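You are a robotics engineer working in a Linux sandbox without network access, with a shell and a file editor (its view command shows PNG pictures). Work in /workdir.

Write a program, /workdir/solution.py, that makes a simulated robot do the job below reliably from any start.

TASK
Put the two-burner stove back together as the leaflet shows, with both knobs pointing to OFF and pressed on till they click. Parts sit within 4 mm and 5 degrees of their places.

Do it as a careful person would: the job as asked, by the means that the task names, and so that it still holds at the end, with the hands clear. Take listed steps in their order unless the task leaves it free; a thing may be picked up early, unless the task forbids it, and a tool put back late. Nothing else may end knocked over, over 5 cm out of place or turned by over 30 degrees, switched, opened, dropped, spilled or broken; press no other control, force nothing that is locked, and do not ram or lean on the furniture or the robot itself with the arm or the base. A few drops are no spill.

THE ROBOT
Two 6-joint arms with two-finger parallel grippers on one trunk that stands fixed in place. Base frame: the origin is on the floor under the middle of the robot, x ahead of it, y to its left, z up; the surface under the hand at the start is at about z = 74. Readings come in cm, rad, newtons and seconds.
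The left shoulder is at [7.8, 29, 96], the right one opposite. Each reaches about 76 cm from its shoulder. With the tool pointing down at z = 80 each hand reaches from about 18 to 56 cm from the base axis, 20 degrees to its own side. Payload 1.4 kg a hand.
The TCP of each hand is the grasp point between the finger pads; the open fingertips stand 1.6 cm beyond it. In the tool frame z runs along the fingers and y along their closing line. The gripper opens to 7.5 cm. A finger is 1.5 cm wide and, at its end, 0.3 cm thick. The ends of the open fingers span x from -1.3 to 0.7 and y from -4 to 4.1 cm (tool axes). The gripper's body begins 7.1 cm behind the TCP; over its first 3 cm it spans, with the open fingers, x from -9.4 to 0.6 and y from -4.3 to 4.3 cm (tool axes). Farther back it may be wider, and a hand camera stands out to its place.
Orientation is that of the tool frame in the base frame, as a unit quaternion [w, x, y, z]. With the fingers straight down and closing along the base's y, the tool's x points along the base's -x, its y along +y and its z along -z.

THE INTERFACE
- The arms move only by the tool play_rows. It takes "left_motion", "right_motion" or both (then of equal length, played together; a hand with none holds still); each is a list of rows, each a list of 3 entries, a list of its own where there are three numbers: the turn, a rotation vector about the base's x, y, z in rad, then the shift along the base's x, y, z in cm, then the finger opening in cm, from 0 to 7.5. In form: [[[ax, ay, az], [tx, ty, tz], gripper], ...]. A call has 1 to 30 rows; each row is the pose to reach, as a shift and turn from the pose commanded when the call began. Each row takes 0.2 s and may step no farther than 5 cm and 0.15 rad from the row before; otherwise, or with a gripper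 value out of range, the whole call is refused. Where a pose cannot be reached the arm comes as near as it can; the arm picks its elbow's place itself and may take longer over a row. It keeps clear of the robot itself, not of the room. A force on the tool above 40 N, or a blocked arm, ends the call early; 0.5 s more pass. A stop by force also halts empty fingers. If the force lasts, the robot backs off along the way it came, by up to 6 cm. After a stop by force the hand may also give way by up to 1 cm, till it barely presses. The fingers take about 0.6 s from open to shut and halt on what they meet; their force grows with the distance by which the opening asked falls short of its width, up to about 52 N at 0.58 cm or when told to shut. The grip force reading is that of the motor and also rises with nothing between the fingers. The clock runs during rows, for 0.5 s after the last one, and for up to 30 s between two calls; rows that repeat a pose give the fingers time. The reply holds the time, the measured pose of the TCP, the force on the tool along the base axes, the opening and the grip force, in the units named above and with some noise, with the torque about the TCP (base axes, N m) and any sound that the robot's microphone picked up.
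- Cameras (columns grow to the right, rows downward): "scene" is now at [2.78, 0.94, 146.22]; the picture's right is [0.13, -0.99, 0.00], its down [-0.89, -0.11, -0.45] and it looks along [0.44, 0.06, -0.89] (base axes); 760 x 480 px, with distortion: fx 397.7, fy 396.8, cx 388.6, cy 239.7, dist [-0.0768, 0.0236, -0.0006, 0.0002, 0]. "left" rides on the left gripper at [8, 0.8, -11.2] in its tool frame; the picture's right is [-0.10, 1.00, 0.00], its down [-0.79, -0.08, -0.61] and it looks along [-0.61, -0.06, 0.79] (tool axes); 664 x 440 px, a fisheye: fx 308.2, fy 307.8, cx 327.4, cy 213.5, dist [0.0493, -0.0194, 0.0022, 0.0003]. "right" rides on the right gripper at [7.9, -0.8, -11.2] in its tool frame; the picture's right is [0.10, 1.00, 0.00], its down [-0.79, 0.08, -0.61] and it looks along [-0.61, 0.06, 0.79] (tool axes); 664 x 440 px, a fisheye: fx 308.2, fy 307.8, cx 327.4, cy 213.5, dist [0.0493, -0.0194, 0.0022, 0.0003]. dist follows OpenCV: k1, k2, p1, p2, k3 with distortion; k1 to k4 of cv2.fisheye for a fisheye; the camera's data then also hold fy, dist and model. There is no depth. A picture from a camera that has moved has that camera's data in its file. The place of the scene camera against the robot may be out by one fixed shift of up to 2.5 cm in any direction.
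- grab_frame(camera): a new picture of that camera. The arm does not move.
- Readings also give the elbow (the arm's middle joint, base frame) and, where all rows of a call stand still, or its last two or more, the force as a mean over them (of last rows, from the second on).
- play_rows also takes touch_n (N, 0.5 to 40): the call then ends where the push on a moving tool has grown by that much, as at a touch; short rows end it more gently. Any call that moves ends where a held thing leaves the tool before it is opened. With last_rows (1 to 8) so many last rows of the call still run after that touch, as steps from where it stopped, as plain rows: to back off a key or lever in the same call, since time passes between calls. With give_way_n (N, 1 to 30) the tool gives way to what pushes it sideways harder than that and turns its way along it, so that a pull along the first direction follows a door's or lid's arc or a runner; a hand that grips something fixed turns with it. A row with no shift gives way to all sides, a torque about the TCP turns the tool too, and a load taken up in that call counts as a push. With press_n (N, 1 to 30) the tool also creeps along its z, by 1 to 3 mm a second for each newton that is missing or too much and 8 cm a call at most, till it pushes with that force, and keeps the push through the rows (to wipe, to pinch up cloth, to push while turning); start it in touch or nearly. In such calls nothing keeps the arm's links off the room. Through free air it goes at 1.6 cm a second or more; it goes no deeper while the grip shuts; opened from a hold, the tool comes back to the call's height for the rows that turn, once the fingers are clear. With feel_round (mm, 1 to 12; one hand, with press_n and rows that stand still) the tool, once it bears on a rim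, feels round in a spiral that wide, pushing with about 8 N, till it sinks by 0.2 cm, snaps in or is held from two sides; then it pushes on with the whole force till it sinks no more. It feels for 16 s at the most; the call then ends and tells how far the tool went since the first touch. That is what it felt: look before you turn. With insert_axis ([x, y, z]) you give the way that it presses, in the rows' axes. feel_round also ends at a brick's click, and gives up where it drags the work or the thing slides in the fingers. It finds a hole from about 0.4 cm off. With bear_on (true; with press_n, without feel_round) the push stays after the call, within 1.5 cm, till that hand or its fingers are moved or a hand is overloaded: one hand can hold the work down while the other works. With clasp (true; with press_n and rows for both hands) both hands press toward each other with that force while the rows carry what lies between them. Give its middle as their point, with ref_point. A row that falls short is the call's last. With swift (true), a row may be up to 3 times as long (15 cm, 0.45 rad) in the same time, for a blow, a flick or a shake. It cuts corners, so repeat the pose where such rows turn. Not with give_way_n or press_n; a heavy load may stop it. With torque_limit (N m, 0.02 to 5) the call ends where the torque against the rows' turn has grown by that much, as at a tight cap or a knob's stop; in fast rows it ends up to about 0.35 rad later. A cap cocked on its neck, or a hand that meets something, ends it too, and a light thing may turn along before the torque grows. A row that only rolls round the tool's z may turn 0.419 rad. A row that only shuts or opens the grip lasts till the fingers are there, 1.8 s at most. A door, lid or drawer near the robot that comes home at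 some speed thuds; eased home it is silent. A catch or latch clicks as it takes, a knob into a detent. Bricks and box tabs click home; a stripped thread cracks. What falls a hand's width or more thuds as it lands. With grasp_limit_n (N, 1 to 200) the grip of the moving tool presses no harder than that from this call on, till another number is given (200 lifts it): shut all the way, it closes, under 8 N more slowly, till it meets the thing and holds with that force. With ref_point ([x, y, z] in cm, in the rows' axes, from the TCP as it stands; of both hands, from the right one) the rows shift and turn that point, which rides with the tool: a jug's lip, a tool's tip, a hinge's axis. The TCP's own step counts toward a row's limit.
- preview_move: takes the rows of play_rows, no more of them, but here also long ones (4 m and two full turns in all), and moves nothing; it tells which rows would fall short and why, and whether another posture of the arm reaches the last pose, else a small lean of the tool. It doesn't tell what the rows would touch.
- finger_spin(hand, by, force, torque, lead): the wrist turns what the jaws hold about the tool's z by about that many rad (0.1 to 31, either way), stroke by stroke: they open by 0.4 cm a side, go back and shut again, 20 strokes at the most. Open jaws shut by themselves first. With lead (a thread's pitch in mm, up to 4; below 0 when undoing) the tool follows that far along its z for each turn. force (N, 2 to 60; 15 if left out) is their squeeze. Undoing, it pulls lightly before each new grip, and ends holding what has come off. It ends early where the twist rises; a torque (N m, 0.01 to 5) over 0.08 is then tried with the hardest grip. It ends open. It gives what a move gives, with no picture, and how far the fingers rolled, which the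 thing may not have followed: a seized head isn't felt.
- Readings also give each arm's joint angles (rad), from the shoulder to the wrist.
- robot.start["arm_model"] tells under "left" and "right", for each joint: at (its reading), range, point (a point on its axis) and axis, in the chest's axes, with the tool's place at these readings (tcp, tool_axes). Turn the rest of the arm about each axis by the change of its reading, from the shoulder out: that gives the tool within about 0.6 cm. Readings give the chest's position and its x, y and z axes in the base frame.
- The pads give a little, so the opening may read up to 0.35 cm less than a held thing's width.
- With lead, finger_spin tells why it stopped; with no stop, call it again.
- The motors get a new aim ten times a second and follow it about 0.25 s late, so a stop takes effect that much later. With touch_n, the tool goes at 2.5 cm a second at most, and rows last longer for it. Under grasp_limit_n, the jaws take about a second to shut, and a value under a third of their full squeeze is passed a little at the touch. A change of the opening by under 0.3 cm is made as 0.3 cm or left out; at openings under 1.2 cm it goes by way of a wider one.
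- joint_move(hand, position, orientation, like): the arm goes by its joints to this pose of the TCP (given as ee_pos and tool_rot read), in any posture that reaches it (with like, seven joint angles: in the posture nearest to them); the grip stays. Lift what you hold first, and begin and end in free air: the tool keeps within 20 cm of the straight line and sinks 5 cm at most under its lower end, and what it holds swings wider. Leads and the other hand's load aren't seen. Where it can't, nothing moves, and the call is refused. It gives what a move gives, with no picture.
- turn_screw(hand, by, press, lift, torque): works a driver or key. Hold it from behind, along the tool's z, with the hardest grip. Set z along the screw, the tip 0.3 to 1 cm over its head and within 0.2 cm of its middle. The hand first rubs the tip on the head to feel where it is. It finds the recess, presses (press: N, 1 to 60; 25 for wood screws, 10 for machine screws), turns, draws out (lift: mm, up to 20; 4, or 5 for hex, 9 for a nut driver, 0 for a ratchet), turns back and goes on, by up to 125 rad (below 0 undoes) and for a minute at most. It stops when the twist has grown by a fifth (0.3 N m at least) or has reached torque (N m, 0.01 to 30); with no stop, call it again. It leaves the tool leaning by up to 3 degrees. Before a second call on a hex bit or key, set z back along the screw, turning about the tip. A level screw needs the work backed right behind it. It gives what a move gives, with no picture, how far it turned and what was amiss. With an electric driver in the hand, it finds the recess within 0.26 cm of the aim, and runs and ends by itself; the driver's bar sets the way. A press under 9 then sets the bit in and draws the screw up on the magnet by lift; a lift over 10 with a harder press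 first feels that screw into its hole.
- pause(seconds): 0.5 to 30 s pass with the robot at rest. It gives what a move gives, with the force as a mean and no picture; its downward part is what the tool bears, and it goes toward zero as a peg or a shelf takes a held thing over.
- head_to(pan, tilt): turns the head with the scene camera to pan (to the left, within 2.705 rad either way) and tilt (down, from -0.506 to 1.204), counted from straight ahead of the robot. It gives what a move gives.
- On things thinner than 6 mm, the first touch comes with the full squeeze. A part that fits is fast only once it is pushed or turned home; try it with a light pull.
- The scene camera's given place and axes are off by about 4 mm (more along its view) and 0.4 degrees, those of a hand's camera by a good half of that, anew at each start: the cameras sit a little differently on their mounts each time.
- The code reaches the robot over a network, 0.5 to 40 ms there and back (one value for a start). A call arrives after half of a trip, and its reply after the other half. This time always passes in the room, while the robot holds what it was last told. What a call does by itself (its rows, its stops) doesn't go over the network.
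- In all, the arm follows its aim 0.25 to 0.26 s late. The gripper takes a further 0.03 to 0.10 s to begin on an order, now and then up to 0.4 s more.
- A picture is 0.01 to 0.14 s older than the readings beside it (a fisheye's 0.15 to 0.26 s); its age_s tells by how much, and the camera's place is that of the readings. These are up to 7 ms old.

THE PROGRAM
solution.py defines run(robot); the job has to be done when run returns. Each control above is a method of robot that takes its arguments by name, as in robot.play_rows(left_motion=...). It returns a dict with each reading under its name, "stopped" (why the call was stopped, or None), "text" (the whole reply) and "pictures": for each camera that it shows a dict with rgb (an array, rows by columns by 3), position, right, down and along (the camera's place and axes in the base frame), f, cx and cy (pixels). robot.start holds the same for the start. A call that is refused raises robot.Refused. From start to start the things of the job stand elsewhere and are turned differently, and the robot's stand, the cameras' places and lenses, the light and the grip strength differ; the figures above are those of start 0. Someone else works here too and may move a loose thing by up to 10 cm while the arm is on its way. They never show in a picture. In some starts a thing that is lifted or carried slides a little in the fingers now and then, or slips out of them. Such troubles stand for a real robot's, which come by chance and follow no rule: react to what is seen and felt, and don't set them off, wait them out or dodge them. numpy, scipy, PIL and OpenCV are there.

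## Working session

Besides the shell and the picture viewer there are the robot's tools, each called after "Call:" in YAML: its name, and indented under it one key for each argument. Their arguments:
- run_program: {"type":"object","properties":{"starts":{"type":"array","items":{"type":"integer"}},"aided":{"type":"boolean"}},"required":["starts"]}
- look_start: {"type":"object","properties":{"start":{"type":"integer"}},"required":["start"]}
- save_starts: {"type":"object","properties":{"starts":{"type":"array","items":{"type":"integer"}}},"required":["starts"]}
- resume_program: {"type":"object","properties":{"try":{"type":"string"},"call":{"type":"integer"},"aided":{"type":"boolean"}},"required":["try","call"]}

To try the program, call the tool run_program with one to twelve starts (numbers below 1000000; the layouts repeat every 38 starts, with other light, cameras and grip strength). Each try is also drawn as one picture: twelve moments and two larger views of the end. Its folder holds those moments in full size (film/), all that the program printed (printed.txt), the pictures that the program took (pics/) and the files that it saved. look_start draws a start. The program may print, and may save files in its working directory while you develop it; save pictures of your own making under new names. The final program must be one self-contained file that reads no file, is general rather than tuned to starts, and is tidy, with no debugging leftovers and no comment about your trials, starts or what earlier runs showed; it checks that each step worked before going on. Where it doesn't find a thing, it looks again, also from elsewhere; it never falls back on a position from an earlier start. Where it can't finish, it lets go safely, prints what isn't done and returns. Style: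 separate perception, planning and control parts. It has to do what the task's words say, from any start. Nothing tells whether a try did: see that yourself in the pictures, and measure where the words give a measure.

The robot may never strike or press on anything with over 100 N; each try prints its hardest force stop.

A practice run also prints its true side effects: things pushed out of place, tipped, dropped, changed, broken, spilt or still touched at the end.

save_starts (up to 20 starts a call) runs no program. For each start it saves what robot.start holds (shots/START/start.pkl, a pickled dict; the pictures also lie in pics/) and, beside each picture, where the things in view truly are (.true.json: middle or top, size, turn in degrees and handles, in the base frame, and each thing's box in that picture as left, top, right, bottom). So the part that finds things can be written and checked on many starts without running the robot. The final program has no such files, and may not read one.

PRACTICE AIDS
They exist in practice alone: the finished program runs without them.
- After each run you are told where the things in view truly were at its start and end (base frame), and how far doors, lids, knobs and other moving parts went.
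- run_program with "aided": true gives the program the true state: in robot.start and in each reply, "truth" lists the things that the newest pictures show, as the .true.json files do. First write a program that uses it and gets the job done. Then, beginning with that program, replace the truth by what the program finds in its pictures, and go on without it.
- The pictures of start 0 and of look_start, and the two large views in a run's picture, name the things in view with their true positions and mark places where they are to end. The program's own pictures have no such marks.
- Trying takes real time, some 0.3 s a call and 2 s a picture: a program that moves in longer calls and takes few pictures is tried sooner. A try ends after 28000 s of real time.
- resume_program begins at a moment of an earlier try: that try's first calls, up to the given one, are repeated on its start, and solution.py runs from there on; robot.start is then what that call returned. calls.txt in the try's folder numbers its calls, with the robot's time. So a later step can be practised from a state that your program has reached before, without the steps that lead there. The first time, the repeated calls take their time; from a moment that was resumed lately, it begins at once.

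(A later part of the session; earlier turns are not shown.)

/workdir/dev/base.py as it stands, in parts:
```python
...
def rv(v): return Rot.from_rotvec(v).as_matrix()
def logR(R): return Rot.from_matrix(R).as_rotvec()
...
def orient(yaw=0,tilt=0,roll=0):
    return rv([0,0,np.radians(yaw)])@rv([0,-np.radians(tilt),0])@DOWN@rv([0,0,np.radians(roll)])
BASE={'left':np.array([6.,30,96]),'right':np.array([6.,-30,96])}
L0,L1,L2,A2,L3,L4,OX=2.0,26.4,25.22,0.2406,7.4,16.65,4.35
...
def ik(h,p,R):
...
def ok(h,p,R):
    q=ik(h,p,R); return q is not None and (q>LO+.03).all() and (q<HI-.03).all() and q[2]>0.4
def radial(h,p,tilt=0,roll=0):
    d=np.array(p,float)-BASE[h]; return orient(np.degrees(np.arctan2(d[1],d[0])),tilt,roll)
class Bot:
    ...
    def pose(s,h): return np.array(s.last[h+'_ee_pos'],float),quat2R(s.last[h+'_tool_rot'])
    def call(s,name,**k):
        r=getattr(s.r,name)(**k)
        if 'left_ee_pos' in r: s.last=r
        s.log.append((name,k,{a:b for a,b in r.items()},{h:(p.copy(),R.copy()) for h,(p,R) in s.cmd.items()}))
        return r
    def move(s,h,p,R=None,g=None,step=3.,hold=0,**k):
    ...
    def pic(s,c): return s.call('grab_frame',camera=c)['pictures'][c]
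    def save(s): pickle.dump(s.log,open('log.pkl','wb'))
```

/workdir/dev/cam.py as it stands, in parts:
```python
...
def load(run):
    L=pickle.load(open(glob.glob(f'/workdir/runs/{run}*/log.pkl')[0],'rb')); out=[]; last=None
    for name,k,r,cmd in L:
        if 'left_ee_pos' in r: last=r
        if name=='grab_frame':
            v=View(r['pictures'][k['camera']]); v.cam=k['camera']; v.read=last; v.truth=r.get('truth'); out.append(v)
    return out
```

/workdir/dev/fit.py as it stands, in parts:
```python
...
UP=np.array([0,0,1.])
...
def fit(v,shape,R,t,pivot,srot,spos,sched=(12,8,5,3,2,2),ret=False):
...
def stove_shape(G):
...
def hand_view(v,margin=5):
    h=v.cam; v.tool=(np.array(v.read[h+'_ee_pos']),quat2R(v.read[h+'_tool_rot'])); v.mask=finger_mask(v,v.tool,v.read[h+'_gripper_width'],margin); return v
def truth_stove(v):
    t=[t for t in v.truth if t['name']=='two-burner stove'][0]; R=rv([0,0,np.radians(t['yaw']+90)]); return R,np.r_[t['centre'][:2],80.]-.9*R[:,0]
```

View /tmp/a.png

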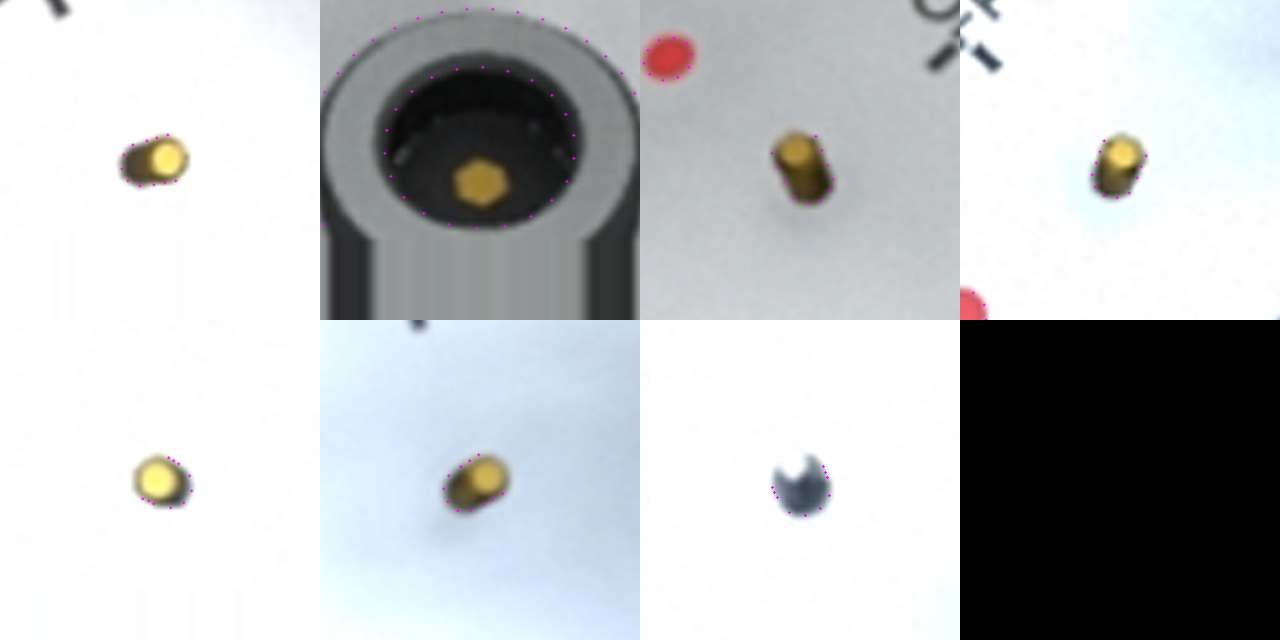

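```bash
cd /workdir; cat > dev/kin.py <<'E'
from ba import *
def chain(h,q):
    """axes, points (base frame) and tool pose for joint angles in ik() convention"""
    e=np.array([np.cos(q[0]),np.sin(q[0]),0]); n=np.array([-e[1],e[0],0]); d=lambda a: e*np.sin(a)+UP*np.cos(a)
    p1=BASE[h]; p2=p1+L0*e; p3=p2+L1*d(q[1]); p4=p3+L2*d(q[1]+q[2]-A2); u=d(q[1]+q[2]+q[3]); p5=p4+L3*u
    a5=np.cross(n,u); b=q[4]-np.pi/2; z=u*np.cos(b)+n*np.sin(b); x=a5*np.cos(q[5])+np.cross(z,a5)*np.sin(q[5])
    return np.array([UP,n,n,n,-a5,z]),np.array([p1,p2,p3,p4,p5,p5]),p5+L4*z+OX*x,np.c_[x,np.cross(z,x),z]
def jac(h,q,p):
    A,P,_,_=chain(h,q); return np.c_[A,np.cross(A,p-P)].T
def gravity(h,q):
    A,P,p,R=chain(h,q); cs=[(1,1.5,(P[1]+P[2])/2),(2,1.0,(P[2]+P[3])/2),(3,.45,(P[3]+P[4])/2),(4,.4,P[4]+2*R[:,2]),(5,.7,P[4]+8*R[:,2]+R[:,0])]
    return np.array([sum(m*9.81*np.cross(c-P[j],-UP)@A[j]/100 for k,m,c in cs if k>=j) for j in range(6)])
E
cat > /tmp/t.py <<'E'
import sys; sys.path.insert(0,'dev')
from kin import *
np.set_printoptions(precision=2,suppress=True,linewidth=170)
G=pickle.load(open('/tmp/G.pkl','rb')); old={(r,i):(R,t,s) for r,i,R,t,s in pickle.load(open('/tmp/poses.pkl','rb'))}
data={}
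for run in ('006_start9','006_start18'):
    V=load(run); R0,t0=truth_stove(V[0]); t0[2]=80.2; prevq={}
    for i,v in enumerate(V[:-5]):
        if v.cam=='scene': continue
        hand_view(v); p,Rt=v.tool; q=ik(v.cam,p,Rt); pq=prevq.get(v.cam,q); prevq[v.cam]=q
        R,t,s=old[run,i]
        if s<.33: continue
        R,t,s,info=fit(v,stove_shape(G),R,t,p,.08,1.,(5,3,2,2,2)); E=R0@R.T
        data.setdefault((run,v.cam),[]).append(dict(q=q,dq=q-pq,p=p,R=Rt,err=np.r_[logR(E),E@(p-t)+t0-p],F=np.r_[np.array(v.read[v.cam+'_ft_torque'])*100,v.read[v.cam+'_contact_force']],sd=np.sqrt(np.diag(info['cov']))))
pickle.dump(data,open('/tmp/kin.pkl','wb'))
for (run,h),D in data.items():
    print(run,h,'pose sd',np.median([d['sd'] for d in D],0)*np.r_[[57.3]*3,1,1,1], np.abs(chain(h,D[0]['q'])[2]-D[0]['p']).max())
    if h=='left' and run=='006_start9':
      for d in D[:24]:
        J=jac(h,d['q'],d['p']); print(np.degrees(np.linalg.solve(J,d['err'])),'dq',np.sign(d['dq'].round(2)).astype(int),'grav',gravity(h,d['q'])[1:], 'res tq',(J.T@d['F']/100)[:])
E
python3 /tmp/t.py
```

```text
006_start9 left pose sd [0.09 0.17 0.06 0.04 0.03 0.03] 1.4210854715202004e-14
[-0.64 -1.73  2.06 -1.87  1.34 -0.24] dq [0 0 0 0 0 0] grav [ 9.67  5.   -0.06  0.02  0.  ] res tq [-0.23  0.69  1.7   1.31 -0.06  0.13]
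[-0.72 -1.82  1.58 -0.9   1.35 -0.07] dq [ 1  1  1 -1  0 -1] grav [ 9.75  4.81 -0.06  0.04 -0.  ] res tq [-0.09 -0.03 -0.2  -0.11 -0.02  0.01]
[-0.32 -1.41  1.54 -1.32  1.28 -0.59] dq [-1  1 -1  1  0  1] grav [10.    4.93 -0.06  0.02 -0.  ] res tq [ 0.3  -0.06 -0.47 -0.44  0.08 -0.01]
[-0.34 -0.95  0.81 -0.83  1.26 -0.7 ] dq [-1 -1  1 -1  1  1] grav [ 7.76  5.07  0.19 -0.    0.  ] res tq [ 0.04 -0.14 -1.02 -0.8  -0.04 -0.11]
[-0.61 -1.4   1.53 -0.74  1.68  0.02] dq [-1  1 -1 -1  1 -1] grav [ 9.56  5.23  0.45 -0.04  0.  ] res tq [0.19 0.3  1.58 1.28 0.06 0.16]
[-0.31 -2.71  5.11 -4.08  1.86 -0.56] dq [-1  1 -1  1 -1  1] grav [11.4   5.26  0.2  -0.02 -0.  ] res tq [-0.01  1.    1.81  1.5  -0.04  0.01]
[-0.58 -2.33  3.12 -1.93  1.68 -0.18] dq [ 1 -1  1 -1 -1  1] grav [10.93  5.29  0.22 -0.   -0.  ] res tq [-0.42  0.84  1.93  1.59 -0.13 -0.03]
[-0.64 -1.87  1.52 -1.25  1.96  0.12] dq [-1  1  1  1 -1 -1] grav [10.79  5.01 -0.05  0.04 -0.  ] res tq [-0.11  0.5   0.2  -0.15  0.07  0.01]
[-0.47 -0.95  1.03 -0.87  1.59 -0.5 ] dq [-1 -1  1 -1 -1  1] grav [ 9.15  5.13  0.19 -0.   -0.  ] res tq [-0.14  0.28 -0.15 -0.29 -0.06 -0.05]
[-0.83 -1.94  2.55 -1.4   1.23  0.35] dq [ 1  1 -1 -1  1 -1] grav [11.03  5.39  0.39 -0.09  0.  ] res tq [-0.21  0.87  1.98  1.52 -0.12  0.18]
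[-0.35 -1.43  1.88 -1.38  1.61 -0.38] dq [-1  0 -1  1 -1  1] grav [10.92  5.29  0.22  0.    0.  ] res tq [ 0.27  0.32  1.4   1.34  0.1  -0.01]
[-1.19 -1.24  0.92  0.05  1.67  0.08] dq [ 1 -1  1 -1  1 -1] grav [ 8.77  5.24  0.57 -0.11 -0.  ] res tq [-0.16  0.15 -0.38 -0.36 -0.08 -0.  ]
[-0.6  -1.01  2.14 -1.67  1.82 -0.  ] dq [-1  1 -1  1  1 -1] grav [11.57  5.37  0.33 -0.2   0.  ] res tq [0.88 0.89 1.82 1.61 0.19 0.29]
[-0.94 -0.63  0.51  0.08  1.94 -0.79] dq [ 1 -1  1 -1 -1  1] grav [10.83  5.36  0.53 -0.14 -0.  ] res tq [-0.5  -0.37 -1.05 -0.76 -0.14 -0.14]
[-0.76 -1.68  2.38 -1.95  1.84 -1.01] dq [ 1 -1  1  1 -1  1] grav [ 9.31  5.3   0.47  0.03 -0.  ] res tq [-0.03  0.27  1.05  0.77  0.01 -0.07]
[-0.74 -1.75  1.85 -1.02  1.19  0.32] dq [ 1  0  1 -1  1 -1] grav [ 9.21  5.22  0.47 -0.   -0.  ] res tq [ 0.06 -0.3  -0.74 -0.48 -0.    0.07]
[-0.52 -2.55  3.66 -2.38  1.32  0.61] dq [-1  1 -1  1  1 -1] grav [10.05  5.53  0.47 -0.04  0.  ] res tq [0.41 0.51 1.52 1.21 0.1  0.09]
[-0.45 -1.59  1.16 -0.95  1.85 -0.26] dq [-1  1  1  1 -1 -1] grav [ 9.43  4.82 -0.05  0.04 -0.  ] res tq [-0.04 -0.3  -0.34 -0.12 -0.02  0.01]
[-0.33 -1.84  3.11 -1.66  1.92 -0.59] dq [-1  1 -1  0 -1  1] grav [12.58  5.54  0.48  0.02 -0.  ] res tq [ 0.19  1.18  2.34  2.22  0.07 -0.06]
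[-0.51 -1.39  1.93 -1.38  1.47 -0.28] dq [ 1 -1  1  1  1 -1] grav [11.88  5.01 -0.06  0.04 -0.  ] res tq [0.07 1.04 1.31 0.93 0.14 0.14]
[-0.39 -1.53  2.56 -1.5   1.91 -0.55] dq [-1 -1  1 -1  0  1] grav [12.03  5.53  0.46  0.    0.  ] res tq [-0.39 -0.6  -1.41 -1.3  -0.11 -0.07]
[-0.69 -1.91  2.87 -1.76  2.09 -0.13] dq [ 1  1  1 -1 -1  1] grav [12.43  5.73  0.67  0.03 -0.  ] res tq [ 0.15  0.74  1.92  1.74  0.09 -0.06]
[-0.34 -1.67  2.29 -1.81  1.22  0.16] dq [ 1  1 -1  1  1 -1] grav [12.05  5.   -0.07  0.01  0.  ] res tq [ 0.01 -0.79 -1.97 -1.88 -0.    0.04]
[-0.73 -1.07  1.04 -0.78  1.46 -0.25] dq [-1 -1  1 -1  1 -1] grav [ 9.72  5.16  0.19 -0.01  0.  ] res tq [-0.28 -0.64 -1.68 -1.28 -0.13 -0.07]
006_start9 right pose sd [0.09 0.15 0.06 0.03 0.03 0.03] 7.105427357601002e-15
006_start18 left pose sd [0.09 0.17 0.06 0.03 0.03 0.03] 1.4210854715202004e-14
006_start18 right pose sd [0.1  0.17 0.06 0.04 0.03 0.03] 1.4210854715202004e-14
```

```bash
cd /workdir; cat > /tmp/t.py <<'E'
import sys; sys.path.insert(0,'dev')
from kin import *
np.set_printoptions(precision=2,suppress=True,linewidth=170)
data=pickle.load(open('/tmp/kin.pkl','rb'))
def skew(v): return np.array([[0,-v[2],v[1]],[v[2],0,-v[0]],[-v[1],v[0],0]])
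Wt=np.r_[[1/np.radians(.25)]*3,[1/.1]*3]
for terms in (['world'],['world','off'],['world','off','eye'],['world','off','eye','back'],['world','off','eye','grav'],['world','off','eye','grav','back'],['world','off','eye','grav','back','tq']):
  print(terms)
  for (run,h),D in data.items():
    A=[];y=[];D=D[1:24]
    for d in D:
        J=jac(h,d['q'],d['p']); cols=[];sd=[]
        if 'world' in terms:
            if len(terms)==1: cols.append(np.eye(6)); sd+=[.1]*3+[1]*3
            else: cols.append(np.c_[np.eye(6)[:,3:],np.r_[UP,np.cross(UP,d['p']-[42,0,0])]]); sd+=[.1,.1,.2,.008]
        if 'off' in terms: cols.append(J); sd+=[.04]*6
        if 'eye' in terms: cols.append(np.block([[d['R'],np.zeros((3,3))],[np.zeros((3,3)),d['R']]])); sd+=[.005]*3+[.2]*3
        if 'grav' in terms: cols.append((J*gravity(h,d['q']))[:,1:5]); sd+=[.005,.005,.05,.05]
        if 'back' in terms: cols.append(J*np.clip(d['dq']/.02,-1,1)); sd+=[.01]*6
        if 'tq' in terms: cols.append(J*(J.T@d['F']/100)); sd+=[.01]*6
        A.append(np.hstack(cols)*Wt[:,None]); y.append(d['err']*Wt)
    A=np.vstack(A);y=np.hstack(y); x=np.linalg.solve(A.T@A+np.diag(1/np.array(sd)**2),A.T@y); r=(y-A@x).reshape(-1,6)/Wt
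    print('  ',run,h,'rms',r.std(0)*np.r_[[57.3]*3,1,1,1], (np.r_[x[:3],np.degrees(x[3:13]),x[13:16],np.degrees(x[16:])] if len(terms)>=5 and 'tq' not in terms else ''))
E
python3 /tmp/t.py
```

```text
['world']
   006_start9 left rms [0.29 0.31 0.53 0.2  0.12 0.16] 
   006_start9 right rms [0.39 0.41 0.76 0.19 0.29 0.19] 
   006_start18 left rms [0.28 0.65 0.93 0.29 0.3  0.11] 
   006_start18 right rms [0.39 0.85 0.49 0.18 0.18 0.36] 
['world', 'off']
   006_start9 left rms [0.28 0.32 0.52 0.18 0.16 0.21] 
   006_start9 right rms [0.23 0.45 0.75 0.19 0.25 0.18] 
   006_start18 left rms [0.23 0.55 0.78 0.23 0.29 0.11] 
   006_start18 right rms [0.24 0.76 0.41 0.19 0.17 0.18] 
['world', 'off', 'eye']
   006_start9 left rms [0.27 0.32 0.52 0.12 0.14 0.17] 
   006_start9 right rms [0.23 0.45 0.76 0.14 0.22 0.18] 
   006_start18 left rms [0.23 0.55 0.78 0.21 0.29 0.12] 
   006_start18 right rms [0.25 0.75 0.41 0.17 0.15 0.18] 
['world', 'off', 'eye', 'back']
   006_start9 left rms [0.24 0.21 0.27 0.1  0.08 0.15] 
   006_start9 right rms [0.2  0.36 0.5  0.12 0.14 0.16] 
   006_start18 left rms [0.26 0.36 0.4  0.15 0.18 0.14] 
   006_start18 right rms [0.2  0.61 0.27 0.14 0.11 0.17] 
['world', 'off', 'eye', 'grav']
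   006_start9 left rms [0.22 0.3  0.5  0.1  0.13 0.16] 
   006_start9 right rms [0.21 0.31 0.69 0.12 0.21 0.18] 
   006_start18 left rms [0.21 0.41 0.77 0.2  0.28 0.11] 
   006_start18 right rms [0.23 0.65 0.39 0.17 0.15 0.16] 
['world', 'off', 'eye', 'grav', 'back']
   006_start9 left rms [0.2  0.22 0.27 0.08 0.08 0.14] [-0.04 -0.01 -0.1   0.56 -0.46 -1.37 -0.19 -0.64  1.38  0.42  0.01 -0.44  0.01  0.08  0.   -0.21  0.07  0.15  0.49  1.11 -0.15 -0.14 -0.18 -0.15 -0.22 -0.34]
   006_start9 right rms [0.2  0.27 0.47 0.11 0.13 0.16] [ 0.13  0.05  0.04  0.77 -0.71  0.03 -0.71  0.9  -0.01 -1.48  0.1  -0.36 -0.03 -0.35  0.03  0.11  0.03  0.12  1.06  4.16 -0.2  -0.24 -0.28 -0.16 -0.17 -0.62]
   006_start18 left rms [0.23 0.29 0.41 0.13 0.16 0.12] [ 0.25 -0.2  -0.04 -0.22 -1.13  1.94 -3.76  2.07  3.79  1.12 -0.19 -0.12  0.01 -0.18  0.04  0.24 -0.11  0.32  1.11 -0.77 -0.4   0.05 -0.05 -0.23 -0.24 -0.52]
   006_start18 right rms [0.19 0.56 0.25 0.14 0.11 0.14] [-0.36 -0.21 -0.25 -1.2   0.64 -4.55  4.47 -4.37  1.65  0.24  0.22 -0.27 -0.01 -0.06  0.09  0.31  0.2  -0.39  1.09  3.32 -0.12 -0.24 -0.22 -0.33 -0.16 -0.37]
['world', 'off', 'eye', 'grav', 'back', 'tq']
   006_start9 left rms [0.19 0.21 0.27 0.08 0.08 0.14] 
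   006_start9 right rms [0.2  0.26 0.45 0.11 0.12 0.16] 
   006_start18 left rms [0.23 0.27 0.4  0.13 0.16 0.12] 
   006_start18 right rms [0.19 0.56 0.25 0.13 0.1  0.14] 
```

```bash
cd /workdir
cat dev/base.py > solution.py; cat >> solution.py <<'E'
def run(robot):
    b=Bot(robot)
    rng=np.random.default_rng(int(robot.start['left_ee_pos'][0]*100))
    def park(h,sg):
        p,R=b.pose(h)
        if p[2]<95: b.move(h,[p[0]+3,p[1],98],orient())
        b.move(h,[28,45*sg,100],orient(30*sg))
        b.move(h,[12,57*sg,100],orient(78*sg))
    park('left',1);park('right',-1)
    T={}
    for pan in (0,.7,-.7):
        b.call('head_to',pan=pan,tilt=1.0); r=b.call('grab_frame',camera='scene')
        for t in r['truth']:
            if 'centre' in t: T[t['name'],tuple(t['centre'])]=t
    for h,sg in (('left',1),('right',-1)):
        b.move(h,[30,45*sg,98],orient(20*sg))
        for (n,c),t in T.items():
            if c[1]*sg<0 or not any(k in n for k in('pan','burner c','ring','knob')): continue
            c=np.array(c); first=True
            for hz in (rng.uniform(8,12),rng.uniform(4,7)):
                for k in range(30):
                    R=radial(h,c,rng.choice([0,0,15,28]),0); R=rv([0,0,rng.uniform(-.6,.6)])@R
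                    p=np.r_[c[:2],t['foot_top_z'][1]+hz+(2 if hz<8 and 'supp' not in n else 0)]; p[:2]+=R[:2,0]*(k*.4-hz*.3)
                    if ok(h,p,R) and ok(h,np.r_[p[:2],90],R): break
                else: continue
                q=b.cmd[h][0]
                if first: b.move(h,np.r_[q[:2],max(q[2],90)]); 
                if b.move(h,np.r_[p[:2],max(p[2],89)],R) is None: continue
                b.move(h,p,R); b.pic(h); first=False
        q=b.cmd[h][0]; b.move(h,np.r_[q[:2],92]); b.move(h,[30,45*sg,98],orient(20*sg))
    b.save()
E
```

```text
(no output)
```

Call:
run_program:
  starts: [4,7,8,12,15,16,20,25]
  aided: true

```text
start 4: the program ran to its end; ended at 94 s after 94 calls; force stops 0; side effects: none; picture: runs/007_start4/film.png
truly, at the start (base frame, cm): two-burner stove middle [44.5, -3.0, 77.7], turned -90.0 degrees; drip pan middle [36.9, 46.1, 75.0], turned -88.0 degrees; large flame ring middle [50.2, 29.9, 75.2], turned -24.0 degrees; large burner cap middle [43.2, -35.1, 75.0], turned -90.0 degrees; pan support middle [55.7, 46.4, 77.0], turned -88.0 degrees; drip pan middle [35.3, -53.5, 75.0], turned 57.0 degrees; small burner cup middle [62.5, 33.4, 75.4], turned -15.0 degrees; small flame ring middle [52.2, -31.5, 75.3], turned -33.0 degrees; small burner cap middle [39.8, 34.7, 75.0], turned -92.0 degrees; pan support middle [57.0, -50.8, 77.0], turned -90.0 degrees; stove knob middle [32.6, 32.5, 75.5], turned 32.0 degrees; stove knob middle [36.3, -36.2, 75.5], turned 71.0 degrees; green stove tray middle [46.9, 40.9, 74.6], turned -88.0 degrees; blue stove tray middle [48.0, -45.5, 74.6], turned -90.0 degrees
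truly, at the end (base frame, cm): two-burner stove middle [44.5, -3.0, 77.7], turned -90.0 degrees; drip pan middle [36.9, 46.1, 75.0], turned -88.0 degrees; large burner cup middle [74.8, -33.4, 75.0], turned 131.0 degrees; large flame ring middle [50.2, 29.9, 75.2], turned -24.0 degrees; large burner cap middle [43.2, -35.1, 75.0], turned -90.0 degrees; pan support middle [55.7, 46.4, 77.0], turned -88.0 degrees; drip pan middle [35.3, -53.5, 75.0], turned 57.0 degrees; small burner cup middle [62.5, 33.4, 75.4], turned -15.0 degrees; small flame ring middle [52.2, -31.5, 75.3], turned -33.0 degrees; small burner cap middle [39.8, 34.7, 75.0], turned -92.0 degrees; pan support middle [57.0, -50.8, 77.0], turned -90.0 degrees; stove knob middle [32.6, 32.5, 75.5], turned 32.0 degrees; stove knob middle [36.3, -36.2, 75.5], turned 71.0 degrees; green stove tray middle [46.9, 40.9, 74.6], turned -88.0 degrees; blue stove tray middle [48.0, -45.5, 74.6], turned -90.0 degrees

start 7: the program ran to its end; ended at 104 s after 100 calls; force stops 0; side effects: none; picture: runs/007_start7/film.png
truly, at the start (base frame, cm): two-burner stove middle [41.1, 11.6, 77.7], turned -89.0 degrees; drip pan middle [37.2, 63.7, 75.0], turned 10.0 degrees; large burner cup middle [59.6, -23.1, 75.4], turned 0.0 degrees; large flame ring middle [52.4, 44.1, 75.2], turned -90.0 degrees; large burner cap middle [43.2, -20.1, 75.0], turned -90.0 degrees; pan support middle [57.0, 59.8, 77.0], turned -90.0 degrees; drip pan middle [38.2, -36.0, 75.0], turned -90.0 degrees; small burner cup middle [60.9, 40.5, 75.4], turned -15.0 degrees; small flame ring middle [51.7, -18.6, 75.2], turned 134.0 degrees; small burner cap middle [42.5, 46.8, 75.0], turned -156.0 degrees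; pan support middle [57.0, -35.8, 77.0], turned -90.0 degrees; stove knob middle [31.8, 46.2, 75.5], turned -136.0 degrees; stove knob middle [34.0, -23.1, 75.5], turned -103.0 degrees; green stove tray middle [48.0, 54.5, 74.6], turned -90.0 degrees; blue stove tray middle [48.0, -30.5, 74.6], turned -90.0 degrees
truly, at the end (base frame, cm): two-burner stove middle [41.1, 11.6, 77.7], turned -89.0 degrees; drip pan middle [37.2, 63.7, 75.0], turned 10.0 degrees; large burner cup middle [59.6, -23.1, 75.4], turned 0.0 degrees; large flame ring middle [52.4, 44.1, 75.2], turned -90.0 degrees; large burner cap middle [43.2, -20.1, 75.0], turned -90.0 degrees; pan support middle [57.0, 59.8, 77.0], turned -90.0 degrees; drip pan middle [38.2, -36.0, 75.0], turned -90.0 degrees; small burner cup middle [60.9, 40.5, 75.4], turned -15.0 degrees; small flame ring middle [51.7, -18.6, 75.2], turned 134.0 degrees; small burner cap middle [42.5, 46.8, 75.0], turned -156.0 degrees; pan support middle [57.0, -35.8, 77.0], turned -90.0 degrees; stove knob middle [31.8, 46.2, 75.5], turned -136.0 degrees; stove knob middle [34.0, -23.1, 75.5], turned -103.0 degrees; green stove tray middle [48.0, 54.5, 74.6], turned -90.0 degrees; blue stove tray middle [48.0, -30.5, 74.6], turned -90.0 degrees
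right to [ 12. -57. 100.] err [0.69 1.39 0.36] [1.3 0.5 2. ] F [1.3, 0.2, 0.9] w 7.5 0.0 stop stopped in row 7 (right hand): the arm was blocked (forearm on something outside); the commanded pose is now the measured one []

start 8: the program ran to its end; ended at 91 s after 93 calls; force stops 0; side effects: none; picture: runs/007_start8/film.png
truly, at the start (base frame, cm): two-burner stove middle [49.7, 11.7, 77.7], turned -90.0 degrees; drip pan middle [42.0, 60.4, 75.0], turned -86.0 degrees; large burner cup middle [70.7, -17.1, 75.4], turned 161.0 degrees; large flame ring middle [58.8, 45.7, 75.2], turned 77.0 degrees; large burner cap middle [48.2, -20.1, 75.0], turned -89.0 degrees; pan support middle [60.7, 61.5, 77.0], turned -86.0 degrees; drip pan middle [40.6, -35.6, 75.1], turned 140.0 degrees; small burner cup middle [68.9, 42.5, 75.4], turned -62.0 degrees; small flame ring middle [58.9, -16.9, 75.2], turned -59.0 degrees; small burner cap middle [48.8, 47.5, 75.0], turned 26.0 degrees; pan support middle [62.4, -35.4, 77.0], turned -89.0 degrees; stove knob middle [38.2, 47.7, 75.5], turned 37.0 degrees; stove knob middle [35.7, -19.7, 75.5], turned -91.0 degrees; blue stove tray middle [53.2, -30.4, 74.6], turned -89.0 degrees; green stove tray middle [52.1, 55.6, 74.6], turned -86.0 degrees
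truly, at the end (base frame, cm): two-burner stove middle [49.7, 11.7, 77.7], turned -90.0 degrees; drip pan middle [42.0, 60.4, 75.0], turned -86.0 degrees; large burner cup middle [70.7, -17.1, 75.4], turned 161.0 degrees; large flame ring middle [58.8, 45.7, 75.2], turned 77.0 degrees; large burner cap middle [48.2, -20.1, 75.0], turned -89.0 degrees; pan support middle [60.7, 61.5, 77.0], turned -86.0 degrees; drip pan middle [40.6, -35.6, 75.1], turned 140.0 degrees; small burner cup middle [68.9, 42.5, 75.4], turned -62.0 degrees; small flame ring middle [58.9, -16.9, 75.2], turned -59.0 degrees; small burner cap middle [48.8, 47.5, 75.0], turned 26.0 degrees; pan support middle [62.4, -35.4, 77.0], turned -89.0 degrees; stove knob middle [38.2, 47.7, 75.5], turned 37.0 degrees; stove knob middle [35.7, -19.7, 75.5], turned -91.0 degrees; green stove tray middle [52.1, 55.6, 74.6], turned -86.0 degrees; blue stove tray middle [53.2, -30.4, 74.6], turned -89.0 degrees
right to [ 12. -57. 100.] err [0.56 1.44 0.65] [1.8 0.4 2.7] F [0.7, 0.3, 0.6] w 7.5 0.1 stop stopped in row 7 (right hand): the arm was blocked; the commanded pose is now the measured one []

start 12: the program ran to its end; ended at 100 s after 100 calls; force stops 0; side effects: none; picture: runs/007_start12/film.png
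truly, at the start (base frame, cm): two-burner stove middle [39.5, -3.0, 77.7], turned -90.0 degrees; drip pan middle [32.1, 48.5, 75.0], turned -27.0 degrees; large burner cup middle [63.8, -33.8, 75.1], turned -96.0 degrees; large flame ring middle [47.4, 29.1, 75.2], turned -90.0 degrees; large burner cap middle [35.2, -34.5, 75.0], turned 165.0 degrees; pan support middle [52.0, 44.8, 77.0], turned -90.0 degrees; drip pan middle [33.3, -48.3, 75.0], turned 1.0 degrees; small burner cup middle [59.2, 26.8, 75.4], turned -10.0 degrees; small flame ring middle [54.7, -36.4, 75.2], turned 55.0 degrees; small burner cap middle [37.6, 25.3, 75.1], turned -178.0 degrees; pan support middle [52.0, -50.8, 77.0], turned -90.0 degrees; stove knob middle [27.6, 30.4, 75.5], turned 27.0 degrees; stove knob middle [27.6, -37.6, 75.5], turned 88.0 degrees; blue stove tray middle [43.0, -45.5, 74.6], turned -90.0 degrees; green stove tray middle [43.0, 39.5, 74.6], turned -90.0 degrees
truly, at the end (base frame, cm): two-burner stove middle [39.5, -3.0, 77.7], turned -90.0 degrees; drip pan middle [32.1, 48.5, 75.0], turned -27.0 degrees; large burner cup middle [63.8, -33.8, 75.1], turned -96.0 degrees; large flame ring middle [47.4, 29.1, 75.2], turned -90.0 degrees; large burner cap middle [35.2, -34.5, 75.0], turned 165.0 degrees; pan support middle [52.0, 44.8, 77.0], turned -90.0 degrees; drip pan middle [33.3, -48.3, 75.0], turned 1.0 degrees; small burner cup middle [59.2, 26.8, 75.4], turned -10.0 degrees; small flame ring middle [54.7, -36.4, 75.2], turned 55.0 degrees; small burner cap middle [37.6, 25.3, 75.1], turned -178.0 degrees; pan support middle [52.0, -50.8, 77.0], turned -90.0 degrees; stove knob middle [27.6, 30.4, 75.5], turned 27.0 degrees; stove knob middle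 [27.6, -37.6, 75.5], turned 88.0 degrees; blue stove tray middle [43.0, -45.5, 74.6], turned -90.0 degrees; green stove tray middle [43.0, 39.5, 74.6], turned -90.0 degrees; roti cloth middle [45.6, 68.1, 75.3], its own corners [[38.0, 68.6, 74.1], [45.6, 72.8, 74.1], [58.2, 73.2, 74.1], [46.9, 63.1, 74.1]], 30% lying open

start 15: the program ran to its end; ended at 91 s after 93 calls; force stops 0; side effects: none; picture: runs/007_start15/film.png
truly, at the start (base frame, cm): two-burner stove middle [50.2, -8.4, 77.7], turned -87.0 degrees; drip pan middle [43.2, 40.0, 75.0], turned -90.0 degrees; large burner cup middle [77.8, -43.9, 75.0], turned 128.0 degrees; large flame ring middle [57.4, 24.1, 75.2], turned -90.0 degrees; large burner cap middle [49.4, -40.1, 75.0], turned 165.0 degrees; pan support middle [62.0, 39.8, 77.0], turned -90.0 degrees; drip pan middle [42.6, -59.1, 75.0], turned 113.0 degrees; small burner cup middle [66.6, 24.1, 75.4], turned -90.0 degrees; small flame ring middle [57.4, -40.1, 75.2], turned -90.0 degrees; small burner cap middle [47.3, 20.9, 75.1], turned 132.0 degrees; pan support middle [62.0, -55.8, 77.0], turned -90.0 degrees; stove knob middle [39.0, 24.1, 75.5], turned -55.0 degrees; stove knob middle [39.0, -40.1, 75.5], turned -160.0 degrees; blue stove tray middle [53.0, -50.5, 74.6], turned -90.0 degrees
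truly, at the end (base frame, cm): two-burner stove middle [50.2, -8.4, 77.7], turned -87.0 degrees; drip pan middle [43.2, 40.0, 75.0], turned -90.0 degrees; large burner cup middle [77.8, -43.9, 75.0], turned 128.0 degrees; large flame ring middle [57.4, 24.1, 75.2], turned -90.0 degrees; large burner cap middle [49.4, -40.1, 75.0], turned 165.0 degrees; pan support middle [62.0, 39.8, 77.0], turned -90.0 degrees; drip pan middle [42.6, -59.1, 75.0], turned 113.0 degrees; small burner cup middle [66.6, 24.1, 75.4], turned -90.0 degrees; small flame ring middle [57.4, -40.1, 75.2], turned -90.0 degrees; small burner cap middle [47.3, 20.9, 75.1], turned 132.0 degrees; pan support middle [63.0, -53.1, 77.0], turned -92.0 degrees; stove knob middle [39.0, 24.1, 75.5], turned -55.0 degrees; stove knob middle [39.0, -40.1, 75.5], turned -160.0 degrees; blue stove tray middle [53.0, -50.5, 74.6], turned -90.0 degrees; green stove tray middle [53.0, 34.5, 74.6], turned -90.0 degrees; roti cloth middle [55.6, 63.1, 75.3], its own corners [[48.0, 63.6, 74.1], [55.6, 67.8, 74.1], [68.2, 68.2, 74.1], [56.9, 58.0, 74.1]], 30% lying open

start 16: the program ran to its end; ended at 83 s after 83 calls; force stops 0; side effects: none; picture: runs/007_start16/film.png
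truly, at the start (base frame, cm): two-burner stove middle [49.5, -3.0, 77.7], turned -90.0 degrees; drip pan middle [46.5, 48.3, 75.0], turned -93.0 degrees; large burner cup middle [76.5, -30.7, 75.0], turned 168.0 degrees; large flame ring middle [58.3, 27.7, 75.3], turned -59.0 degrees; large burner cap middle [53.8, -34.7, 75.0], turned -158.0 degrees; pan support middle [63.5, 45.5, 77.0], turned -95.0 degrees; drip pan middle [43.3, -52.1, 75.0], turned -91.0 degrees; small burner cup middle [68.0, 31.1, 75.4], turned 30.0 degrees; small flame ring middle [75.6, -38.6, 74.8], turned -104.0 degrees; small burner cap middle [48.5, 31.0, 75.0], turned -95.0 degrees; pan support middle [62.1, -52.2, 77.0], turned -91.0 degrees; stove knob middle [39.4, 28.6, 75.5], turned -7.0 degrees; stove knob middle [37.4, -39.5, 75.5], turned -86.0 degrees; green stove tray middle [54.1, 40.9, 74.6], turned -95.0 degrees; blue stove tray middle [53.2, -46.7, 74.6], turned -91.0 degrees; roti cloth middle [55.6, 68.1, 75.3], its own corners [[48.0, 68.6, 74.1], [55.6, 72.8, 74.1], [68.2, 73.2, 74.1], [56.9, 63.0, 74.1]], 30% lying open
truly, at the end (base frame, cm): two-burner stove middle [49.5, -3.0, 77.7], turned -90.0 degrees; drip pan middle [46.5, 48.3, 75.0], turned -93.0 degrees; large burner cup middle [76.5, -30.7, 75.0], turned 168.0 degrees; large flame ring middle [58.3, 27.7, 75.3], turned -59.0 degrees; large burner cap middle [53.8, -34.7, 75.0], turned -158.0 degrees; pan support middle [63.5, 45.5, 77.0], turned -95.0 degrees; drip pan middle [43.3, -52.1, 75.0], turned -91.0 degrees; small burner cup middle [68.0, 31.1, 75.4], turned 30.0 degrees; small flame ring middle [75.6, -38.6, 74.8], turned -104.0 degrees; small burner cap middle [48.5, 31.0, 75.0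], turned -95.0 degrees; pan support middle [62.1, -52.2, 77.0], turned -91.0 degrees; stove knob middle [39.4, 28.6, 75.5], turned -7.0 degrees; stove knob middle [37.4, -39.5, 75.5], turned -86.0 degrees; blue stove tray middle [53.2, -46.7, 74.6], turned -91.0 degrees; green stove tray middle [54.1, 40.9, 74.6], turned -95.0 degrees; roti cloth middle [55.6, 68.1, 75.3], its own corners [[48.0, 68.6, 74.1], [55.6, 72.8, 74.1], [68.2, 73.2, 74.1], [56.9, 63.0, 74.1]], 30% lying open

start 20: the program ran to its end; ended at 101 s after 100 calls; force stops 0; side effects: none; picture: runs/007_start20/film.png
truly, at the start (base frame, cm): two-burner stove middle [39.5, 12.0, 77.7], turned -90.0 degrees; drip pan middle [32.7, 61.7, 75.0], turned -87.0 degrees; large burner cup middle [56.8, -20.2, 75.4], turned -8.0 degrees; large flame ring middle [47.7, 46.5, 75.2], turned -87.0 degrees; large burner cap middle [38.8, -19.4, 75.0], turned -42.0 degrees; pan support middle [51.5, 62.5, 77.0], turned -87.0 degrees; drip pan middle [30.3, -33.9, 75.0], turned 94.0 degrees; small burner cup middle [55.5, 42.9, 75.4], turned 12.0 degrees; small flame ring middle [48.1, -22.4, 75.2], turned -130.0 degrees; small burner cap middle [38.7, 50.6, 75.0], turned -82.0 degrees; pan support middle [51.6, -37.3, 77.0], turned -92.0 degrees; stove knob middle [29.3, 45.6, 75.5], turned -52.0 degrees; stove knob middle [29.7, -19.1, 75.5], turned -81.0 degrees; blue stove tray middle [42.9, -31.7, 74.6], turned -92.0 degrees; green stove tray middle [42.8, 56.7, 74.6], turned -87.0 degrees
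truly, at the end (base frame, cm): two-burner stove middle [39.5, 12.0, 77.7], turned -90.0 degrees; drip pan middle [32.7, 61.7, 75.0], turned -87.0 degrees; large burner cup middle [56.8, -20.2, 75.4], turned -8.0 degrees; large flame ring middle [47.7, 46.5, 75.2], turned -87.0 degrees; large burner cap middle [38.8, -19.4, 75.0], turned -42.0 degrees; pan support middle [51.5, 62.5, 77.0], turned -87.0 degrees; drip pan middle [30.3, -33.9, 75.0], turned 94.0 degrees; small burner cup middle [55.5, 42.9, 75.4], turned 12.0 degrees; small flame ring middle [48.1, -22.4, 75.2], turned -130.0 degrees; small burner cap middle [38.7, 50.6, 75.0], turned -82.0 degrees; pan support middle [51.6, -37.3, 77.0], turned -92.0 degrees; stove knob middle [29.3, 45.6, 75.5], turned -52.0 degrees; stove knob middle [29.7, -19.1, 75.5], turned -81.0 degrees; green stove tray middle [42.8, 56.7, 74.6], turned -87.0 degrees; blue stove tray middle [42.9, -31.7, 74.6], turned -92.0 degrees
right to [ 12. -57. 100.] err [ 0.81  0.66 -0.02] [0.1 0.3 2.8] F [0.3, -2.2, 0.4] w 7.5 0.1 stop stopped in row 7 (right hand): the arm was blocked; the commanded pose is now the measured one []

start 25: the program ran to its end; ended at 91 s after 93 calls; force stops 0; side effects: none; picture: runs/007_start25/film.png
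truly, at the start (base frame, cm): two-burner stove middle [40.5, -7.5, 77.7], turned -90.0 degrees; drip pan middle [31.8, 40.7, 75.0], turned 113.0 degrees; large burner cup middle [73.4, -35.3, 75.0], turned 39.0 degrees; large flame ring middle [47.9, 26.3, 75.2], turned 94.0 degrees; large burner cap middle [35.3, -44.1, 75.0], turned 148.0 degrees; pan support middle [52.1, 39.9, 77.0], turned -3.0 degrees; drip pan middle [34.6, -58.5, 75.0], turned 176.0 degrees; small burner cup middle [58.6, 21.1, 75.4], turned -34.0 degrees; small flame ring middle [54.0, -42.4, 75.2], turned 89.0 degrees; small burner cap middle [37.6, 22.7, 75.0], turned -117.0 degrees; pan support middle [52.0, -55.8, 77.0], turned -90.0 degrees; stove knob middle [29.2, 23.0, 75.5], turned -68.0 degrees; stove knob middle [26.4, -43.9, 75.5], turned -41.0 degrees; green stove tray middle [43.9, 33.9, 74.6], turned -90.0 degrees; roti cloth middle [45.6, 63.1, 75.3], its own corners [[38.0, 63.6, 74.1], [45.6, 67.8, 74.1], [58.2, 68.2, 74.1], [46.9, 58.1, 74.1]], 30% lying open; blue stove tray middle [43.0, -50.5, 74.6], turned -90.0 degrees
truly, at the end (base frame, cm): two-burner stove middle [40.5, -7.5, 77.7], turned -90.0 degrees; drip pan middle [31.8, 40.7, 75.0], turned 113.0 degrees; large burner cup middle [73.4, -35.3, 75.0], turned 39.0 degrees; large flame ring middle [47.9, 26.3, 75.2], turned 94.0 degrees; large burner cap middle [35.3, -44.1, 75.0], turned 148.0 degrees; pan support middle [52.1, 39.9, 77.0], turned -3.0 degrees; drip pan middle [34.6, -58.5, 75.0], turned 176.0 degrees; small burner cup middle [58.6, 21.1, 75.4], turned -34.0 degrees; small flame ring middle [54.0, -42.4, 75.2], turned 89.0 degrees; small burner cap middle [37.6, 22.7, 75.0], turned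 -117.0 degrees; pan support middle [52.0, -55.8, 77.0], turned -90.0 degrees; stove knob middle [29.2, 23.0, 75.5], turned -68.0 degrees; stove knob middle [26.4, -43.9, 75.5], turned -41.0 degrees; blue stove tray middle [43.0, -50.5, 74.6], turned -90.0 degrees; green stove tray middle [43.9, 33.9, 74.6], turned -90.0 degrees; roti cloth middle [45.6, 63.1, 75.3], its own corners [[38.0, 63.6, 74.1], [45.6, 67.8, 74.1], [58.2, 68.2, 74.1], [46.9, 58.1, 74.1]], 30% lying open
```

```bash
cd /workdir; cat > /tmp/t.py <<'E'
import sys; sys.path.insert(0,'dev')
from cam import *
rows=[]
for r in ('007_start7','007_start20','007_start15'):
    V=load(r); rows.append(np.hstack([cv2.resize(V[i].rgb,(532,336),interpolation=cv2.INTER_AREA) for i in (1,0,2)]))
cv2.imwrite('/tmp/a.png',np.vstack(rows)[...,::-1])
for v in V[3:]:
    print(v.cam,v.read[v.cam+'_ee_pos'],v.t.round(1),[t['centre'] for t in v.truth if t['name']=='pan support' and t['centre'][1]<0]) if v.cam=='right' else 0
E
python3 /tmp/t.py
```

```text
right [52.26, -39.54, 86.03] [ 42.2 -42.6  94.8] [[62.0, -55.8, 77.0]]
right [50.75, -40.33, 84.02] [ 38.5 -39.5  90.1] [[62.0, -55.8, 77.0]]
right [44.45, -59.96, 83.95] [ 34.3 -56.9  92.7] [[62.0, -55.8, 77.0]]
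right [42.87, -59.37, 82.61] [ 33.  -55.3  91.3] [[62.0, -55.8, 77.0]]
right [59.08, -40.17, 87.76] [ 47.  -38.   93.9] [[62.0, -55.8, 77.0]]
right [58.21, -40.07, 83.61] [ 46.  -40.2  89.8] [[62.0, -55.8, 77.0]]
right [56.25, -54.72, 87.85] [ 44.1 -53.   94. ] [[62.0, -55.8, 77.0]]
right [56.35, -52.74, 84.46] [ 45.2 -47.5  90.6] [[63.0, -53.1, 77.0]]
right [42.31, -40.57, 88.43] [ 31.8 -39.8  97.2] [[63.0, -53.1, 77.0]]
right [40.8, -40.63, 85.19] [ 30.5 -38.   93.9] [[63.0, -53.1, 77.0]]
```

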